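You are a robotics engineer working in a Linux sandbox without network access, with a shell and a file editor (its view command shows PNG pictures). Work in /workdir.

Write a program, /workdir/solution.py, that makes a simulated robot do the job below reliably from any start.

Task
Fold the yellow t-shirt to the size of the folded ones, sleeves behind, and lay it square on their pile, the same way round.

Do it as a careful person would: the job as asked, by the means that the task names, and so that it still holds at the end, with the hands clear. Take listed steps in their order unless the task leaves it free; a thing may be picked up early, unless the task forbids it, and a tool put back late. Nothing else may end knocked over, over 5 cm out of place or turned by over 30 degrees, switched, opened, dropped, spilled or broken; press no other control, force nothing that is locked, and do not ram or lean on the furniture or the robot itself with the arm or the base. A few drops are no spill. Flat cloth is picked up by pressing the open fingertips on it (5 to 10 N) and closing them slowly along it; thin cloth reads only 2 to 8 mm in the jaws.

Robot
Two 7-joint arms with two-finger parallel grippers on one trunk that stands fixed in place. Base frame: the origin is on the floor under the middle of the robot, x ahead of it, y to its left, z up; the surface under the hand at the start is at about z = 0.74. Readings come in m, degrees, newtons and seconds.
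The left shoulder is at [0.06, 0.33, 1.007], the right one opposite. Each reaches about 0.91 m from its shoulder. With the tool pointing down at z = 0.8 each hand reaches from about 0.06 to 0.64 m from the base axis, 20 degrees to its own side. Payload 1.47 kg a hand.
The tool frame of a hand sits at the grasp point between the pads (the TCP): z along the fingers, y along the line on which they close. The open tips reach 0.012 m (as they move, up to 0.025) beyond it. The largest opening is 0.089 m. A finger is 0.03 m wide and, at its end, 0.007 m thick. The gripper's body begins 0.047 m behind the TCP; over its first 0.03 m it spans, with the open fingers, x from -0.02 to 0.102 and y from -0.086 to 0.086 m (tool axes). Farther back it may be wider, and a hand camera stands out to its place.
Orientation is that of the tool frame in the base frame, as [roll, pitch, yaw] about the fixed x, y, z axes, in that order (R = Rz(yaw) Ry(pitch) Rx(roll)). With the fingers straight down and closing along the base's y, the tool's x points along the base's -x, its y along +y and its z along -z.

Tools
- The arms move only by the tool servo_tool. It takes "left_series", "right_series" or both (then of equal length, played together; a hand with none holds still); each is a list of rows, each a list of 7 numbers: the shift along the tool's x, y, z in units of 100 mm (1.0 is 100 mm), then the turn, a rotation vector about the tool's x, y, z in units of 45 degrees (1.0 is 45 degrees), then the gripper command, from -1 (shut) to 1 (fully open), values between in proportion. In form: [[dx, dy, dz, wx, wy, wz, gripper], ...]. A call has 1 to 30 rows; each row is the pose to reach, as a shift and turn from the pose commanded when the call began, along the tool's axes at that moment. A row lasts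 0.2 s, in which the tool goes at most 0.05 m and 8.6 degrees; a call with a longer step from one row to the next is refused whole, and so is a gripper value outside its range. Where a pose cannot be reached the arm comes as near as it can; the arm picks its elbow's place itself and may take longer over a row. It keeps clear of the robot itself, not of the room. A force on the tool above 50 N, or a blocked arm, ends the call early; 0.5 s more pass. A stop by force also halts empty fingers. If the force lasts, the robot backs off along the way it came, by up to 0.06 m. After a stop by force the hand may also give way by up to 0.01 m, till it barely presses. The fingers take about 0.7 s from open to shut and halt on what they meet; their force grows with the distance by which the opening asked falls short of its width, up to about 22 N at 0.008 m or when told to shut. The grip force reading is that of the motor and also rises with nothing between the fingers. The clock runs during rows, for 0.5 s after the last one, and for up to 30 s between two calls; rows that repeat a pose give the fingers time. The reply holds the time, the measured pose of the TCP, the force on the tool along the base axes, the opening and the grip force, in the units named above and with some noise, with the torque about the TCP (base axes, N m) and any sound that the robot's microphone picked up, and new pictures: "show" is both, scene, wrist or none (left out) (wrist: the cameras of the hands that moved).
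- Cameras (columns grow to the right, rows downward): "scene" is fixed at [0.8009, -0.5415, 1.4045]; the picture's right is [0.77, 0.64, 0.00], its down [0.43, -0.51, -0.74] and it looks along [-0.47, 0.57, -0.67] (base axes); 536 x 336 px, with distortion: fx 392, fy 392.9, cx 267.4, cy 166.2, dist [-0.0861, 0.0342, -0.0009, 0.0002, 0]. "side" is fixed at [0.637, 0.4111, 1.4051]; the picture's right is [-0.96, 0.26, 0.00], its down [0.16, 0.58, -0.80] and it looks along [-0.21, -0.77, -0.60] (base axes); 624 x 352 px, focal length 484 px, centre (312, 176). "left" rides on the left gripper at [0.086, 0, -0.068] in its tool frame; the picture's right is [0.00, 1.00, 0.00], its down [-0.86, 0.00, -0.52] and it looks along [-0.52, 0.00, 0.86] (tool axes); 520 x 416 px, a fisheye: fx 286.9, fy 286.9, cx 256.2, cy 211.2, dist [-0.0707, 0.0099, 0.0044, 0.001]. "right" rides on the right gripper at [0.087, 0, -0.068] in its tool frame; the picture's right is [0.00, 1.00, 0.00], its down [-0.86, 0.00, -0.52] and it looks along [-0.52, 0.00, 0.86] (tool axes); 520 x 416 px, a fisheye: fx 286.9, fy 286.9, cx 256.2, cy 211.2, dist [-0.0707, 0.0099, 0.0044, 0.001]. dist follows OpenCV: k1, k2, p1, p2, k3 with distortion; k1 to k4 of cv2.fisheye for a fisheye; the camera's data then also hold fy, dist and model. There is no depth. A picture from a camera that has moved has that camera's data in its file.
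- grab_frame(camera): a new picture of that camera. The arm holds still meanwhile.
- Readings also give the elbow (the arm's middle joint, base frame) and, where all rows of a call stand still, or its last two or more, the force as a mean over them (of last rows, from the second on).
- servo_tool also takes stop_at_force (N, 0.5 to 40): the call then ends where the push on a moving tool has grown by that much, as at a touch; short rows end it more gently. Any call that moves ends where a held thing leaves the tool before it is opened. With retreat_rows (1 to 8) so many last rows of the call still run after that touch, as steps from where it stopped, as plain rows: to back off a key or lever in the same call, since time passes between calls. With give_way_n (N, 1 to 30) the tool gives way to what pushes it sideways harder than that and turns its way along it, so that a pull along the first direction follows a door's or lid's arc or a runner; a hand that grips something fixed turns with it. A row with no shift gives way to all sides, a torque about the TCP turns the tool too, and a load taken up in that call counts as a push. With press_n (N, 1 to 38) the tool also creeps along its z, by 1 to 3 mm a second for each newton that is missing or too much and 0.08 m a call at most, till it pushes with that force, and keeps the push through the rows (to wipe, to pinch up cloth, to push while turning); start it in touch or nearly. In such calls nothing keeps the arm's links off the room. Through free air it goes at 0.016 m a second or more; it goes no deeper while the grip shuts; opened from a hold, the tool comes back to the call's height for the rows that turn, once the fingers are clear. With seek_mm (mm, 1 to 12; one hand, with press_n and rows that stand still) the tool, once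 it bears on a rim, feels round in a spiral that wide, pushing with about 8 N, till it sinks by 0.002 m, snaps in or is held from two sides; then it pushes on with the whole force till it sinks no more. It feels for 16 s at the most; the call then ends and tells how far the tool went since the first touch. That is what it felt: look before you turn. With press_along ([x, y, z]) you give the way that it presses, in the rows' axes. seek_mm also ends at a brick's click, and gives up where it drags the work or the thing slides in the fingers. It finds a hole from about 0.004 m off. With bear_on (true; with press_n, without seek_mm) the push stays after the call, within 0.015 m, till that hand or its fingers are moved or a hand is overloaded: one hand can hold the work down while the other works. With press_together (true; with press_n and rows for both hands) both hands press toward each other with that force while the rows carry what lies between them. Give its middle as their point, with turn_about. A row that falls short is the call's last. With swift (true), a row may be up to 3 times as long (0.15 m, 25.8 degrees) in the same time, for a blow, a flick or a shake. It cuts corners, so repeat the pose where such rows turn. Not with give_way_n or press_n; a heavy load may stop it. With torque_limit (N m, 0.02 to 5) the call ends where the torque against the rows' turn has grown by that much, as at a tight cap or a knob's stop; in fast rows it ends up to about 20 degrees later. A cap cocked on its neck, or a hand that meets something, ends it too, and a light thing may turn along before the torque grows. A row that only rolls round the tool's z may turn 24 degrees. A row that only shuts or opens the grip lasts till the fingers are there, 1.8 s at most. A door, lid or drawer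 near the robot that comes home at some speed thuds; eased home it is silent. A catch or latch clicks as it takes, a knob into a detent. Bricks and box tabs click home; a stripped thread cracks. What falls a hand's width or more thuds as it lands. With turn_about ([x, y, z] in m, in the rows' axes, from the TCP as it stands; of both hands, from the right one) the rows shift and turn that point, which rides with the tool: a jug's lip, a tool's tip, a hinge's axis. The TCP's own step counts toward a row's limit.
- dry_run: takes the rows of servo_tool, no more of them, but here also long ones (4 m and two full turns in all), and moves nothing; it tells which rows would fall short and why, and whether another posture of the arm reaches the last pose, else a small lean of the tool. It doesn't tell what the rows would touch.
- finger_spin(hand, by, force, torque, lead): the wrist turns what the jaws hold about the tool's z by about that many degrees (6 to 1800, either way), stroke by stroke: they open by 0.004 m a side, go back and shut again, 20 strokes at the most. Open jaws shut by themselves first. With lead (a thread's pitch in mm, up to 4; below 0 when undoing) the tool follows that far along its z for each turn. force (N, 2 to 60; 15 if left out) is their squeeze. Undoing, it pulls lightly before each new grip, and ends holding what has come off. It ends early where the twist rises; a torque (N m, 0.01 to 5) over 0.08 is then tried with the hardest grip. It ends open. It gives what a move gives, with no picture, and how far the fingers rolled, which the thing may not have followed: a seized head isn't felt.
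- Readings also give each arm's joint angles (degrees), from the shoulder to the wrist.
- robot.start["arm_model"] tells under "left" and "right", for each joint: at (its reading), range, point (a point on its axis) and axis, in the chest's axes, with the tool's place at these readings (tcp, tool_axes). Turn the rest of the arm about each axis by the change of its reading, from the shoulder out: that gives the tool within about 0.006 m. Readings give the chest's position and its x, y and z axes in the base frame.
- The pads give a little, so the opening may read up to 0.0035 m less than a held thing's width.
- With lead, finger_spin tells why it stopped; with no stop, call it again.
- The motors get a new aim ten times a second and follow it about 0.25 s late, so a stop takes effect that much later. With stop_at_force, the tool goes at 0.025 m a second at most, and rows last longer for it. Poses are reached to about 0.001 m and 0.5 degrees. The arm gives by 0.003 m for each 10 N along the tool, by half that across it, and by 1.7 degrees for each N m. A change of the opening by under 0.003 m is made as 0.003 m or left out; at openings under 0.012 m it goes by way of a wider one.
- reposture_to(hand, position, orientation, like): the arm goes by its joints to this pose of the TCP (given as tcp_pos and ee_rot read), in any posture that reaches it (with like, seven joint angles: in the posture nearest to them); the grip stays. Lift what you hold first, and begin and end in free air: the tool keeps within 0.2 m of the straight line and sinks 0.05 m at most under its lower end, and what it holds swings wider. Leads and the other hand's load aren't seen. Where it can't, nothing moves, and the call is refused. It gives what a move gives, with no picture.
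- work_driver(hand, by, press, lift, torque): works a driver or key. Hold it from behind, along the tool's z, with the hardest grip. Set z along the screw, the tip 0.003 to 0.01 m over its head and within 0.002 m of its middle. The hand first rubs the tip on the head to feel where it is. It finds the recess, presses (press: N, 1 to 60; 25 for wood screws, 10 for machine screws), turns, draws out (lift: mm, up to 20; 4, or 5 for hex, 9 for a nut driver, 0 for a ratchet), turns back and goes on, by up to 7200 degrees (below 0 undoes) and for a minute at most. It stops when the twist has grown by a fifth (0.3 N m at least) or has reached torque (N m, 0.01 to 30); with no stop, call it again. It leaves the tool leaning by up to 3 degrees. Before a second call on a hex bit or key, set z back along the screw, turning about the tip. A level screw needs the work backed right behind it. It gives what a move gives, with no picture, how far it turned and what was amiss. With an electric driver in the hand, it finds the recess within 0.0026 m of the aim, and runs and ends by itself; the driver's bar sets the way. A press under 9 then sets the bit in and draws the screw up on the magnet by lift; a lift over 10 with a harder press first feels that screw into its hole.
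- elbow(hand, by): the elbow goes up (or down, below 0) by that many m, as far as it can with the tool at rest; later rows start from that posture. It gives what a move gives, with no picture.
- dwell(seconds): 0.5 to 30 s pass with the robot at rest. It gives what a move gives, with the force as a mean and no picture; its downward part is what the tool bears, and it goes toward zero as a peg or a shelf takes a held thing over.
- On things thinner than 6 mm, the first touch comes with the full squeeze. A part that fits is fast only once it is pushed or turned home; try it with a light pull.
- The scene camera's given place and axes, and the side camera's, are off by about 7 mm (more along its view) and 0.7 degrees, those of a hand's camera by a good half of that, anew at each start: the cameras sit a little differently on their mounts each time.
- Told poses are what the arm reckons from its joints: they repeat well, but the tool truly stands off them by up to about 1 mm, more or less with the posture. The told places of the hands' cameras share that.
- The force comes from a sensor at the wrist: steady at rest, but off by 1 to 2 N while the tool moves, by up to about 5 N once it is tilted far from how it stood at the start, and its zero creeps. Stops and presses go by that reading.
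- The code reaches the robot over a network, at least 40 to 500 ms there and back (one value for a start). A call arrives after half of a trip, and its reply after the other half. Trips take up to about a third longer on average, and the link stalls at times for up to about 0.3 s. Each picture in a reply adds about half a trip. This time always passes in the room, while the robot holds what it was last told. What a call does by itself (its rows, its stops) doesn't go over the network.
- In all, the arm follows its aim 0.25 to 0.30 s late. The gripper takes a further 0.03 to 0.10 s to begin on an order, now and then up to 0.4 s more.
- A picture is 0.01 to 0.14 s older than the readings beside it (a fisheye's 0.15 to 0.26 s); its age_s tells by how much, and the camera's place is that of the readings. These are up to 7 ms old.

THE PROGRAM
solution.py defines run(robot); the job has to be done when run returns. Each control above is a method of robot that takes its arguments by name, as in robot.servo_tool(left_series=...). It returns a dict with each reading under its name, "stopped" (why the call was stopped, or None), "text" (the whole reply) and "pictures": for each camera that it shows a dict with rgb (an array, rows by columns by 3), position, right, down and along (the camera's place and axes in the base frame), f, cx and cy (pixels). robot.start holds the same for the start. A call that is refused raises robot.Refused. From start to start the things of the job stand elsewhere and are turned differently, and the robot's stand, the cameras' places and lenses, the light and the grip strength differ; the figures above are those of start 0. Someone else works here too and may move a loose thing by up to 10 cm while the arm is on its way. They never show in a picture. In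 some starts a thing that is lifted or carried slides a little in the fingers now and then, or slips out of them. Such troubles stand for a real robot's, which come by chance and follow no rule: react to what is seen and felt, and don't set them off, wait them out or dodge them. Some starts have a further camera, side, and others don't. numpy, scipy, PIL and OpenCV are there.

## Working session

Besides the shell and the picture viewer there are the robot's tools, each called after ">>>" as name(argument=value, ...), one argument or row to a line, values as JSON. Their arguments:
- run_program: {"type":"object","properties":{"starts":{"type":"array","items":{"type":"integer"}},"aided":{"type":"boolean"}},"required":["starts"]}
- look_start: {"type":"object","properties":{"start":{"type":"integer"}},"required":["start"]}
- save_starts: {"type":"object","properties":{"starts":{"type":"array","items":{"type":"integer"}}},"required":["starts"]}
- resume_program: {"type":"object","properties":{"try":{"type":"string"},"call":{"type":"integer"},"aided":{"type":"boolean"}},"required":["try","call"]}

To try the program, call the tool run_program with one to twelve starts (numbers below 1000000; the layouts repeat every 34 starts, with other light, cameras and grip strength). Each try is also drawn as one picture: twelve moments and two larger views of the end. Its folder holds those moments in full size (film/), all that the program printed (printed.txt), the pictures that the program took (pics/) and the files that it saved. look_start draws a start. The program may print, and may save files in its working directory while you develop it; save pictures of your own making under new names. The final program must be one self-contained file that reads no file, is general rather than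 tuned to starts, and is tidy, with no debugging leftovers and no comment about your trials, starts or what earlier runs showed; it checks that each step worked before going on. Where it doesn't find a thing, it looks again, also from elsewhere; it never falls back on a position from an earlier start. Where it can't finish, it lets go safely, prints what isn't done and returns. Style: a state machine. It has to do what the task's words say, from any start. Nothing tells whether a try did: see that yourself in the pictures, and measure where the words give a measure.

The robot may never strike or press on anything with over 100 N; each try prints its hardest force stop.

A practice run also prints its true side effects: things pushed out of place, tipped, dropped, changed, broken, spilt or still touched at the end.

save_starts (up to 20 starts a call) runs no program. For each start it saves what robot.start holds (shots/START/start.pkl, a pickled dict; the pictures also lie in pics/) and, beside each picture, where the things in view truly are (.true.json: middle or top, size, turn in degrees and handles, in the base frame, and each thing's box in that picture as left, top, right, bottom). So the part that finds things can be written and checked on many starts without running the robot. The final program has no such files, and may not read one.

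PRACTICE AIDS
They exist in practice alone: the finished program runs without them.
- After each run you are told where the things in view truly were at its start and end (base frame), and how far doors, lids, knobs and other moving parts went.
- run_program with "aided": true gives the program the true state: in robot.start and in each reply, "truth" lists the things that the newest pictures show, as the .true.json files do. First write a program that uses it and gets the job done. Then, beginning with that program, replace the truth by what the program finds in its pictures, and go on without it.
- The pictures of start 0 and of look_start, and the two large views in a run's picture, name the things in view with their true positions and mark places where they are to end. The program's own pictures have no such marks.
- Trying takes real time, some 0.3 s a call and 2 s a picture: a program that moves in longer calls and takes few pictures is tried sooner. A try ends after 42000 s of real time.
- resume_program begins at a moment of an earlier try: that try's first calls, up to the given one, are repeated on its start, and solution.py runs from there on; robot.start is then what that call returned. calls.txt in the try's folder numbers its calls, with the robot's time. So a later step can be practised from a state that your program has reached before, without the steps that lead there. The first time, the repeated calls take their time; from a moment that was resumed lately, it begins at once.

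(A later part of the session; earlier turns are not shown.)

View /workdir/v/a.png

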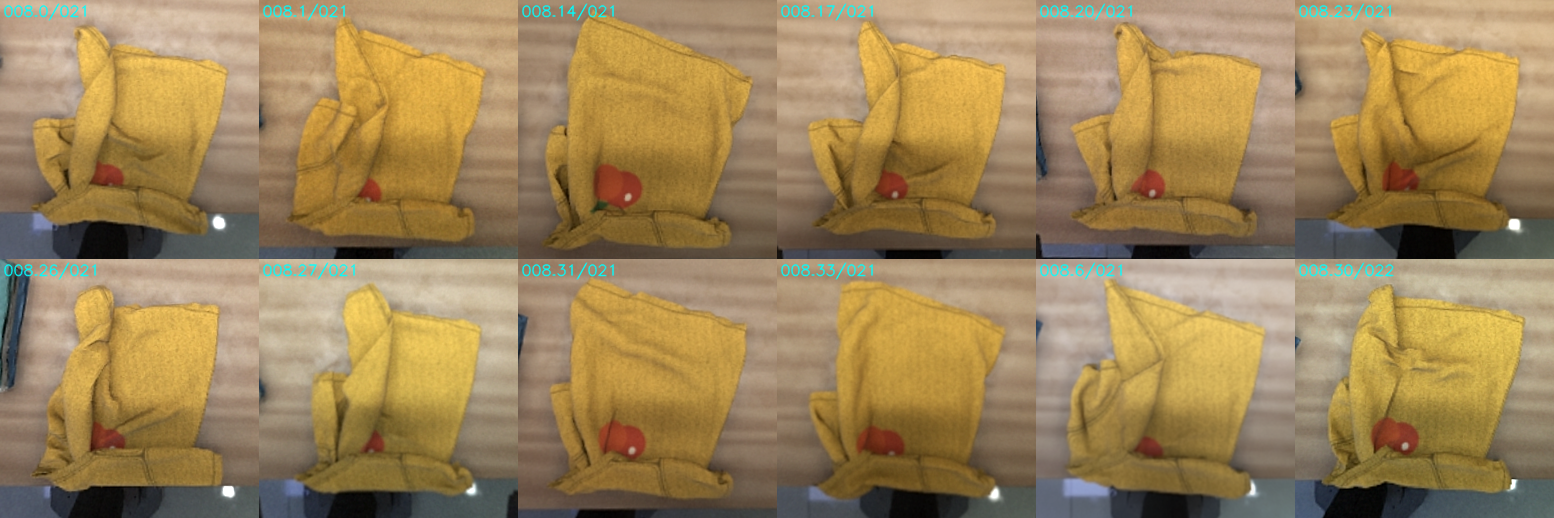

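```bash
cd /workdir && ls && wc -l *.py tools/*
```

```text
__pycache__
core.py
dev.py
exp.py
job.py
lib.py
pics
runs
shots
solution.py
start0
tools
v
vision.py
  226 core.py
   38 dev.py
  106 exp.py
  521 job.py
   82 lib.py
   18 solution.py
  260 vision.py
    3 tools/brief.sh
   23 tools/geo.py
   10 tools/looks.py
  103 tools/mock.py
    1 tools/mockall.sh
   57 tools/shapes.pkl
   15 tools/sheet.py
    8 tools/tops.py
   20 tools/vtest.py
   16 tools/zoom.py
 1507 total
```

```bash
cd /workdir && cat core.py
```

```text
import itertools

import numpy as np
import cv2
from scipy.ndimage import map_coordinates
from scipy.optimize import minimize
from scipy.spatial.transform import Rotation

HANDS = ("left", "right")
SHOULDER = {"left": np.array([0.06, 0.33, 1.007]), "right": np.array([0.06, -0.33, 1.007])}
WRIST_BACK, WRIST_SIDE, ARM_RANGE = 0.247, 0.076, (0.165, 0.634)
OPEN = 0.089
DOWN = np.diag([-1.0, 1.0, -1.0])
CAMERA_AT = np.array([0.086, 0.0, -0.068])
CAMERA_TILT = 31.2


def unit(v):
    v = np.asarray(v, float)
    return v / (np.linalg.norm(v) + 1e-12)


def heading(v):
    return float(np.degrees(np.arctan2(v[1], v[0])))


def direction(deg):
    return np.array([np.cos(np.radians(deg)), np.sin(np.radians(deg))])


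def normal(v):
    return np.array([-v[1], v[0]])


def wrap(deg):
    return (deg + 180.0) % 360.0 - 180.0


def at(xy, z):
    return np.array([xy[0], xy[1], z], float)


def tip_length(width):
    """How far the fingertips reach beyond the TCP at this opening."""
    return np.sqrt(0.055 ** 2 - (width / 2 - 0.009) ** 2) - 0.030


class Pose:
    """A hand's place, its yaw (the heading of the side without the camera), the lean of
    its fingers from the vertical (a level vector, in degrees) and its opening."""

    def __init__(self, p, yaw, lean=(0.0, 0.0), width=OPEN):
        self.p, self.yaw = np.array(p, float), float(yaw)
        self.lean, self.width = np.array(lean, float), float(width)

    @property
    def R(self):
        tilt = Rotation.from_rotvec([self.lean[1], -self.lean[0], 0.0], degrees=True)
        return (tilt * Rotation.from_euler("z", self.yaw, degrees=True)).as_matrix() @ DOWN

    @property
    def tip(self):
        return self.p + self.R[:, 2] * tip_length(self.width)

    def but(self, **changes):
        return Pose(**{"p": self.p, "yaw": self.yaw, "lean": self.lean, "width": self.width, **changes})

    def moved(self, shift):
        return self.but(p=self.p + shift)

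    def towards(self, other, f):
        return Pose(self.p + f * (other.p - self.p), self.yaw + f * (other.yaw - self.yaw),
                    self.lean + f * (other.lean - self.lean), other.width)

    @staticmethod
    def read(reply, hand, near_yaw, width):
        R = Rotation.from_euler("xyz", reply[hand + "_ee_rot"], degrees=True).as_matrix()
        lean = unit(R[:2, 2]) * np.degrees(np.arccos(np.clip(-R[2, 2], -1, 1)))
        upright = Pose((0, 0, 0), 0, lean).R @ DOWN
        yaw = heading(-(upright.T @ R)[:2, 0])
        return Pose(reply[hand + "_tcp_pos"], near_yaw + wrap(yaw - near_yaw), lean, width)


def azimuth(hand, p):
    return heading(np.asarray(p)[:2] - SHOULDER[hand][:2])


def middle_yaw(hand, p):
    """The yaw at which the last joint is in the middle of its range."""
    return azimuth(hand, p) + (180.0 if hand == "left" else -180.0)


def own_yaw(hand, p, yaw):
    middle = middle_yaw(hand, p)
    return middle + wrap(yaw - middle)


def twist(hand, p, yaw):
    """By how many degrees the last joint comes near an end of its range."""
    return max(0.0, abs(yaw - middle_yaw(hand, p)) - 120)


def stretch(hand, pose):
    """The distance from the shoulder to the wrist."""
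    axis = pose.R[:, 2]
    v = pose.p - WRIST_BACK * axis - SHOULDER[hand]
    along = v @ axis
    return float(np.hypot(along, np.linalg.norm(v - along * axis) - WRIST_SIDE))


def camera_pose(hand, eye, yaw, tilt):
    """The pose that puts the hand's camera at `eye`, looking `tilt` degrees towards `yaw`."""
    pose = Pose(eye, own_yaw(hand, eye, yaw), direction(yaw) * (tilt - CAMERA_TILT))
    return pose.moved(-pose.R @ CAMERA_AT)


def fingers_at(tip, yaw, lean, width, finger=0):
    """The pose with the lowest point of the fingertips at the height of `tip`, and over it
    the middle between them, or the pad of the finger on the tool's +y or -y side."""
    pose = Pose((0, 0, 0), yaw, lean, width)
    R, reach = pose.R, tip_length(width)
    p = tip - R @ np.array([0.0, finger * width / 2, reach])
    p[2] = tip[2] - R[2, 2] * reach + 0.013 * abs(R[2, 0]) + (width / 2 + 0.006) * abs(R[2, 1])
    return pose.but(p=p)


def reaching(hand, tip, yaw, lean=(0.0, 0.0), width=0.0, way=None, most=80):
    """The fingertips at `tip`, leaned as little more (along `way`, else to or from the shoulder)
    as the arm's range needs; None if there is no such lean."""
    out = direction(azimuth(hand, tip))
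    way = out if way is None else way * np.sign(way @ out)
    if stretch(hand, fingers_at(tip, yaw, lean, width)) < ARM_RANGE[0]:
        way = -way
    for angle in range(0, 110, 2):
        pose = fingers_at(tip, yaw, np.add(lean, way * angle), width)
        if ARM_RANGE[0] <= stretch(hand, pose) <= ARM_RANGE[1] and np.hypot(*pose.lean) <= most:
            return pose
    return None


class Arms:
    """Moves the hands through poses given in the base frame."""

    def __init__(self, robot):
        self.robot, self.reply = robot, dict(robot.start)
        self.pose = {}
        for hand in HANDS:
            width = self.reply[hand + "_grip_width"]
            width = 0.0 if width < 0.02 else width
            self.pose[hand] = Pose.read(self.reply, hand, 0.0, width)

    def force(self, hand):
        return np.array(self.reply[hand + "_contact_force"])

    def width(self, hand):
        return self.reply[hand + "_grip_width"]

    def rows(self, hand, poses):
        p0, R0 = self.pose[hand].p, self.pose[hand].R
        return [[*map(float, R0.T @ (q.p - p0) * 10),
                 *map(float, Rotation.from_matrix(R0.T @ q.R).as_rotvec(degrees=True) / 45),
                 float(np.clip(2 * q.width / OPEN - 1, -1, 1))] for q in poses]

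    def fill(self, ways, step, turn):
        """Cuts the hands' ways, played together, into rows of at most that step and turn."""
        count = max(len(way) for way in ways.values())
        ways = {h: [self.pose[h]] + way + way[-1:] * (count - len(way)) for h, way in ways.items()}
        steps = np.broadcast_to(step, count)
        paths = {h: [] for h in ways}
        for i in range(count):
            n = 1
            for way in ways.values():
                a, b = way[i], way[i + 1]
                angle = np.hypot(b.yaw - a.yaw, np.linalg.norm(b.lean - a.lean))
                n = max(n, int(np.ceil(max(np.linalg.norm(b.p - a.p) / steps[i], angle / turn))))
            for h, way in ways.items():
                paths[h] += [way[i].towards(way[i + 1], (k + 1) / n) for k in range(n)]
        return paths

    def blocked(self, ways):
        """Whether the hands could not follow these ways."""
        if any(pose is None for way in ways.values() for pose in way):
            return True
        paths = self.fill(ways, 0.4, 100.0)
        return "fall short" in self.robot.dry_run(**{h + "_series": self.rows(h, path[:30]) for h, path in paths.items()})["text"]

    def move(self, ways, step=0.045, turn=8.0, hold=0, **options):
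        """Plays the ways; true if the hands arrived."""
        ways = {h: list(way) if isinstance(way, (list, tuple)) else [way] for h, way in ways.items()}
        if any(pose is None for way in ways.values() for pose in way):
            return False
        paths = {h: path + path[-1:] * hold for h, path in self.fill(ways, step, turn).items()}
        while True:
            part = {h: path[:self.call_length(paths)] for h, path in paths.items()}
            reply = self.robot.servo_tool(**{h + "_series": self.rows(h, path) for h, path in part.items()}, **options)
            self.reply.update({"pictures": {}, **reply})
            arrived = all([self.note(h, path) for h, path in part.items()]) and not reply["stopped"]
            paths = {h: path[len(part[h]):] for h, path in paths.items()}
            if not arrived or not any(paths.values()):
                return arrived

    def call_length(self, paths):
        """So many rows go into one call: 30 at most, and less than half a turn."""
        for k in range(1, 30):
            if any(k >= len(path) or abs(path[k].yaw - self.pose[h].yaw) > 160 for h, path in paths.items()):
                return k
        return 30

    def note(self, hand, path):
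        """Keeps track of the commanded pose; under load it is not the measured one."""
        aim = path[-1]
        here = np.array(self.reply[hand + "_tcp_pos"])
        nearest = min(path[::-1], key=lambda q: np.linalg.norm(q.p - here))
        read = Pose.read(self.reply, hand, nearest.yaw, aim.width)
        arrived = np.linalg.norm(read.p - aim.p) < 0.012 and abs(read.yaw - aim.yaw) < 6
        pressing = arrived and not self.reply["stopped"] and self.force(hand)[2] > 2.5
        self.pose[hand] = aim if pressing else read
        return arrived

    def reposture(self, hand, pose):
        """Goes to the pose by the joints, ending with the elbow up and the wrist untwisted."""
        turn = 1.0 if hand == "right" else -1.0
        like = [turn * azimuth(hand, pose.p), -20.0, 0.0, 115.0, 0.0, 85.0, 0.0]
        rpy = Rotation.from_matrix(pose.R).as_euler("xyz", degrees=True)
        self.reply.update(self.robot.reposture_to(hand=hand, position=pose.p.tolist(), orientation=rpy.tolist(), like=like))
        self.pose[hand] = Pose.read(self.reply, hand, pose.yaw, self.pose[hand].width)
```

```bash
cd /workdir && cat vision.py
```

```text
from core import *

# ---------------------------------------------------------------- seeing

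TABLE = 0.74
GRIPPER_IN_PICTURE = np.array([[0, 416], [0, 325], [70, 300], [108, 232], [160, 232], [182, 300], [170, 348], [342, 348],
                               [330, 300], [352, 232], [404, 232], [442, 300], [520, 325], [520, 416]], np.int32)
HALF_SHIRT = np.array([[0.0, 0.156], [0.25, 0.156], [0.25, 0.19], [0.335, 0.235], [0.39, 0.135], [0.423, 0.057], [0.432, 0.046],
                       [0.428, 0.0]])
SHIRT = np.vstack([HALF_SHIRT, HALF_SHIRT[-2::-1] * [1, -1]])
SHIRT_LENGTH, HALF_BODY, ARMPIT = 0.432, 0.156, 0.25


def project(picture, points):
    """The columns and rows at which a hand's fisheye camera sees these points."""
    x, y, z = ((points - picture["position"]) @ picture[axis] for axis in ("right", "down", "along"))
    r = np.hypot(x, y) + 1e-9
    angle = np.arctan2(r, z)
    bent = angle * (1 + sum(k * angle ** (2 * i + 2) for i, k in enumerate(picture["dist"]))) / r
    return np.float32(picture["cx"] + picture["f"] * bent * x), np.float32(picture["cy"] + picture["fy"] * bent * y)


def mount_error(picture):
    """How far a hand's camera sits off its told place (right, down), from where it sees the open fingertips."""
    sin, cos = np.sin(np.radians(CAMERA_TILT)), np.cos(np.radians(CAMERA_TILT))
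    axes = np.array([[0.0, 1.0, 0.0], [-cos, 0.0, -sin], [-sin, 0.0, cos]])
    camera = {**picture, "position": CAMERA_AT, "right": axes[0], "down": axes[1], "along": axes[2]}
    edges = [((-15, 45.5, -10), (-15, 45.5, 12), (0, -1, 0)), ((-15, 45.5, 12), (15, 45.5, 12), (0, -1, 0)),
             ((15, 47, 12), (15, 51, 12), (1, 0, 0.6)), ((15, 53, 12), (15, 53, -2), (0, 1, 0))]
    rim, out = (np.vstack([part, part * [1, -1, 1]]) / 1000 for part in (
        np.vstack([np.linspace(a, b, 8) for a, b, _ in edges]), np.repeat([e[2] for e in edges], 8, axis=0)))
    shifts = np.mgrid[-0.008:0.008:41j, -0.008:0.008:41j].reshape(2, -1).T
    rim = rim - (shifts @ axes[:2])[:, None]
    light = np.log(picture["rgb"].mean(axis=2, dtype=np.float32) + 30)
    outside, inside = (cv2.remap(light, *project(camera, rim + s * 0.7 * out), cv2.INTER_LINEAR) for s in (1, -1))
    contrast = (outside - inside).mean(axis=1)
    return shifts[np.argmax(contrast)] if contrast.max() > 0.2 else np.zeros(2)


def table_colour(picture):
    """The table's redness and blueness in a picture that it fills for the most part."""
    r, g, b = np.float32(picture["rgb"][20:230, 100:420]).reshape(-1, 3).T + 4
    warm = (r > 1.03 * g) & (g > b)
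    return np.median(np.log(r / g)[warm]), np.median((b / g)[warm])


def along_outline(points, gap):
    """Points at even gaps along a closed outline."""
    ring = np.vstack([points, points[:1]])
    run = np.r_[0, np.cumsum(np.linalg.norm(np.diff(ring, axis=0), axis=1))]
    marks = np.arange(0, run[-1], gap)
    return np.stack([np.interp(marks, run, ring[:, k]) for k in (0, 1)], axis=1)


def disc(cells):
    return cv2.getStructuringElement(cv2.MORPH_ELLIPSE, (cells, cells))


class Frame:
    """An origin on the table with an axis `u` and, to its left, an axis `v`."""

    def __init__(self, origin, angle):
        self.origin, self.angle = np.array(origin, float), float(angle)
        self.u = direction(angle)
        self.v = normal(self.u)

    def place(self, uv):
        return self.origin + np.asarray(uv) @ np.array([self.u, self.v])

    def local(self, xy):
        return (np.asarray(xy) - self.origin) @ np.array([self.u, self.v]).T

    def outside(self, xy, size):
        """How far these places lie outside a rectangle of that size round the origin."""
        return np.linalg.norm(np.maximum(np.abs(self.local(xy)) - size / 2, 0), axis=-1)


class View:
    """A picture laid flat on a level plane as a grid of cells, with colours taken against the table's."""

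    def __init__(self, picture, z, centre, half=0.4, cell=0.002):
        self.low, self.cell, self.z = np.asarray(centre) - half, cell, z
        steps = np.arange(0, 2 * half, cell)
        self.xy = self.low + np.stack(np.meshgrid(steps, steps, indexing="ij"), axis=-1)
        pixels = project(picture, np.dstack([self.xy, np.full(self.xy.shape[:2], z)]))
        usable = cv2.circle(np.zeros(picture["rgb"].shape[:2], np.uint8), (int(picture["cx"]), int(picture["cy"])), 268, 1, -1)
        cv2.fillPoly(usable, [GRIPPER_IN_PICTURE], 0)
        self.seen = cv2.erode(cv2.remap(usable, *pixels, cv2.INTER_NEAREST), disc(5)) > 0
        self.rgb = cv2.remap(np.float32(picture["rgb"]), *pixels, cv2.INTER_LINEAR)
        r, g, b = np.moveaxis(cv2.GaussianBlur(self.rgb, (0, 0), 0.002 / cell) + 4, 2, 0)
        red, blue = picture["table colour"]
        for _ in range(2):
            self.red, self.blue = np.log(r / g) - red, b / g / blue
            wood = self.seen & (np.abs(self.red) < 0.13) & (np.abs(self.blue - 1) < 0.2)
            if wood.sum() > 500:
                red, blue = red + np.median(self.red[wood]), blue * np.median(self.blue[wood])
        self.light = g / np.median(g[wood if wood.sum() > 500 else self.seen])
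        self.print_colour = self.seen & (self.red > 0.28)

    def read(self, layer, xy):
        """The layer's values at these places."""
        cells = np.moveaxis((np.asarray(xy) - self.low) / self.cell, -1, 0)
        return map_coordinates(layer, cells, order=1, mode="nearest")

    def patches(self, colour, least):
        """The patches with at least so many square metres of that colour, each with the print on it, the biggest first."""
        mask = cv2.morphologyEx(np.uint8(colour | self.print_colour), cv2.MORPH_CLOSE, disc(3))
        count, labels = cv2.connectedComponents(cv2.morphologyEx(mask, cv2.MORPH_OPEN, disc(3)))
        areas = np.bincount(labels[colour], minlength=count + 1)[1:] * self.cell ** 2
        return (Patch(self, labels == 1 + k) for k in np.argsort(-areas) if areas[k] > least)

    def shirt(self):
        sure = self.seen & (self.blue < 0.78) & (np.abs(self.red) < 0.28) & (self.light > 0.3)
        if sure.sum() * self.cell ** 2 < 0.006:
            return None
        level = 0.55 + 0.45 * np.median(self.blue[sure])
        return next(self.patches(self.seen & (self.blue < level) & (self.red > -0.2) & (self.light > 0.15), 0.006), None)

    def pile_top(self):
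        tops = self.patches(self.seen & (self.red < -0.3) & (self.blue < 1.5) & (self.light > 0.25), 0.015)
        return next((top for top in tops if top.shows_print), None)

    def bare(self):
        """The cells that show the bare table."""
        return self.seen & (np.abs(self.red) < 0.13) & (np.abs(self.blue - 1) < 0.2) & (self.light > 0.4)


class Patch:
    """A piece of cloth as seen in a view."""

    def __init__(self, view, mask):
        ring = max(cv2.findContours(np.uint8(mask), cv2.RETR_EXTERNAL, cv2.CHAIN_APPROX_NONE)[0], key=cv2.contourArea)
        self.view, self.mask = view, cv2.drawContours(np.zeros(mask.shape, np.uint8), [ring], 0, 1, -1) > 0
        self.cells = view.xy[self.mask]
        self.centre, self.area = self.cells.mean(axis=0), len(self.cells) * view.cell ** 2
        self.outline = along_outline(view.low + ring[:, 0, ::-1] * view.cell, 0.002)
        inner, outer = (cv2.distanceTransform(np.uint8(m), cv2.DIST_L2, 5) for m in (self.mask, ~self.mask))
        self.depth_map = (inner - outer) * view.cell
        self.print_cells = view.xy[self.mask & view.print_colour]
        self.shows_print = len(self.print_cells) * view.cell ** 2 > 2e-4
        self.cut_off = (cv2.dilate(np.uint8(self.mask), disc(5)) > view.seen).sum() * view.cell > 0.06

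    def depth(self, xy):
        """How far these places lie inside the outline."""
        return self.view.read(self.depth_map, xy)

    def near(self, xy, radius):
        return self.cells[np.linalg.norm(self.cells - xy, axis=1) < radius]

    def still_there(self, picture, xy):
        """Whether a new picture shows the cloth round that place as this one does."""
        view = View(picture, self.view.z, xy, 0.2)
        now, near = view.shirt(), view.seen & (view.light > 0.3) & (np.linalg.norm(view.xy - xy, axis=2) < 0.06)
        depth = self.depth(view.xy)
        sure = near & (np.abs(depth) > 0.008)
        return now is not None and np.sum((now.mask != (depth > 0))[sure]) <= 0.2 * sure.sum()

    def corners(self):
        """The outline's jutting corners, each as its tip, the way into the cloth and its angle."""
        kernel = np.float32(disc(2 * round(0.035 / self.view.cell) + 1))
        angles = 360 * self.view.read(cv2.filter2D(np.float32(self.mask), -1, kernel / kernel.sum()), self.outline)
        corners = []
        for angle, tip in sorted(zip(angles, self.outline), key=lambda c: c[0]):
            if angle < 145 and all(np.linalg.norm(tip - c[0]) > 0.05 for c in corners):
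                corners.append((tip, unit(self.near(tip, 0.05).mean(axis=0) - tip), angle))
        return corners

    def box(self, frame):
        """The lowest and the highest (u, v) of the cloth in that frame."""
        points = frame.local(self.outline)
        return points.min(axis=0), points.max(axis=0)


def fit_flat_shirt(cloth):
    """The frame (hem's middle, towards the collar) in which the outline of the flat shirt's body best fits the cloth,
    and how much of that outline it then matches. The sleeves may lie as they like."""
    rim = along_outline(SHIRT, 0.008)
    rim = rim[(rim[:, 0] < ARMPIT - 0.02) | (np.abs(rim[:, 1]) < 0.13)]
    middle = np.array([0.215, 0.0])

    def frame(p):
        return Frame(p[:2] - direction(p[2]) * middle[0], p[2])

    def misfit(p, soft):
        gaps = cloth.depth(frame(p).place(rim)) - np.clip(p[3], -0.002, 0.006)
        return np.mean(gaps ** 2 / (gaps ** 2 + soft ** 2))

    starts = sorted((np.r_[cloth.centre, a, 0.0] for a in range(-180, 180, 10)), key=lambda p: misfit(p, 0.03))
    fits = []
    for p in starts[:4]:
        for soft in (0.025, 0.008):
            simplex = np.vstack([p, p + np.diag([0.01, 0.01, 4.0, 0.002])])
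            p = minimize(misfit, p, args=(soft,), method="Nelder-Mead",
                         options={"initial_simplex": simplex, "xatol": 0.05, "fatol": 1e-4}).x
        fits.append((misfit(p, 0.012), frame(p)))
    error, best = min(fits, key=lambda fit: fit[0])
    return best, 1 - error


def find_hem(cloth):
    """The frame of the nearly straight edge, as wide as a hem, that is most clearly stitched; None if there is none."""
    view, best = cloth.view, (0.04, None)
    light = np.log(view.rgb[..., :2].sum(axis=2) + 8)
    inward = np.arange(-0.03, 0.045, 0.001)
    for (a, _, _), (b, _, _) in itertools.permutations(cloth.corners(), 2):
        width = np.linalg.norm(b - a)
        frame = Frame((a + b) / 2, heading(b - a) - 90)
        if not 0.23 < width < 0.33 or frame.local(cloth.centre)[0] < 0.05:
            continue
        places = frame.place(np.stack(np.meshgrid(inward, np.linspace(-0.4, 0.4, 90) * width), axis=-1))
        depth, shade = cloth.depth(places), view.read(light, places)
        if np.mean((depth[:, 0] < 0) & (depth[:, 45] > 0)) < 0.95:
            continue
        groove = (shade[:, :-8] + shade[:, 8:]) / 2 - shade[:, 4:-4]
        groove = np.minimum(groove, 0.15) * (np.abs(depth[:, 4:-4] - 0.017) < 0.010)
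        stitch = np.median(groove.reshape(10, 9, -1).mean(axis=1).max(axis=1))
        best = max(best, (stitch, frame), key=lambda found: found[0])
    return best[1]


def fit_folded(patch):
    """The frame (middle, towards the collar) and the length and width of a folded shirt that shows its print."""
    towards = heading(patch.centre - patch.print_cells.mean(axis=0))
    frame = Frame(patch.centre, towards)
    for _ in range(3):
        points, (low, high) = frame.local(patch.outline), patch.box(frame)
        sides = points[np.abs(points[:, 0] - (low[0] + high[0]) / 2) < 0.3 * (high[0] - low[0])]
        slope = np.mean([np.polyfit(*sides[s * sides[:, 1] > 0].T, 1)[0] for s in (1, -1)])
        frame = Frame(patch.centre, frame.angle + np.degrees(np.arctan(slope)))
    low, high = patch.box(frame)
    return Frame(frame.place((low + high) / 2), frame.angle), high - low


def find_on_table(pictures):
    """The shirt's middle and the pile's in pictures of the whole table, each None if it is not in view."""
    shirts = [View(picture, TABLE, (0.6, 0.0), 0.8, 0.004).shirt() for picture in pictures]
    tops = [View(picture, TABLE + 0.05, (0.6, 0.0), 0.8, 0.004).pile_top() for picture in pictures]
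    return [max(filter(None, patches), key=lambda patch: patch.area).centre if any(patches) else None for patches in (shirts, tops)]


class Table:
    """The table's near edge and the room between the things on it, the shirt and the pile aside."""

    def __init__(self, pictures, pile, pile_size):
        views = [View(picture, TABLE, (0.6, 0.0), 0.8, 0.004) for picture in pictures]
        self.view, x, y = views[0], views[0].xy[:, 0, 0], views[0].xy[0, :, 1]
        free = np.any([view.bare() for view in views], axis=0)
        for shirt in filter(None, (view.shirt() for view in views)):
            free |= shirt.depth_map > -0.02
        ahead = np.abs(y + 0.1) < 0.25
        seen = np.any([view.seen for view in views], axis=0)
        self.edge = x[(free[:, ahead].sum(axis=1) <= 0.5 * seen[:, ahead].sum(axis=1)) & (x < 0.5)].max()
        free[x < self.edge + 0.015] = True
        free |= pile.outside(self.view.xy, pile_size) < 0.09
        free = cv2.morphologyEx(np.uint8(free), cv2.MORPH_CLOSE, disc(3))
        self.room_map = cv2.distanceTransform(free, cv2.DIST_L2, 5) * self.view.cell

    def room(self, xy):
        """How far the worst of these places is from anything that stands on the table."""
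        return float(self.view.read(self.room_map, xy).min())
```

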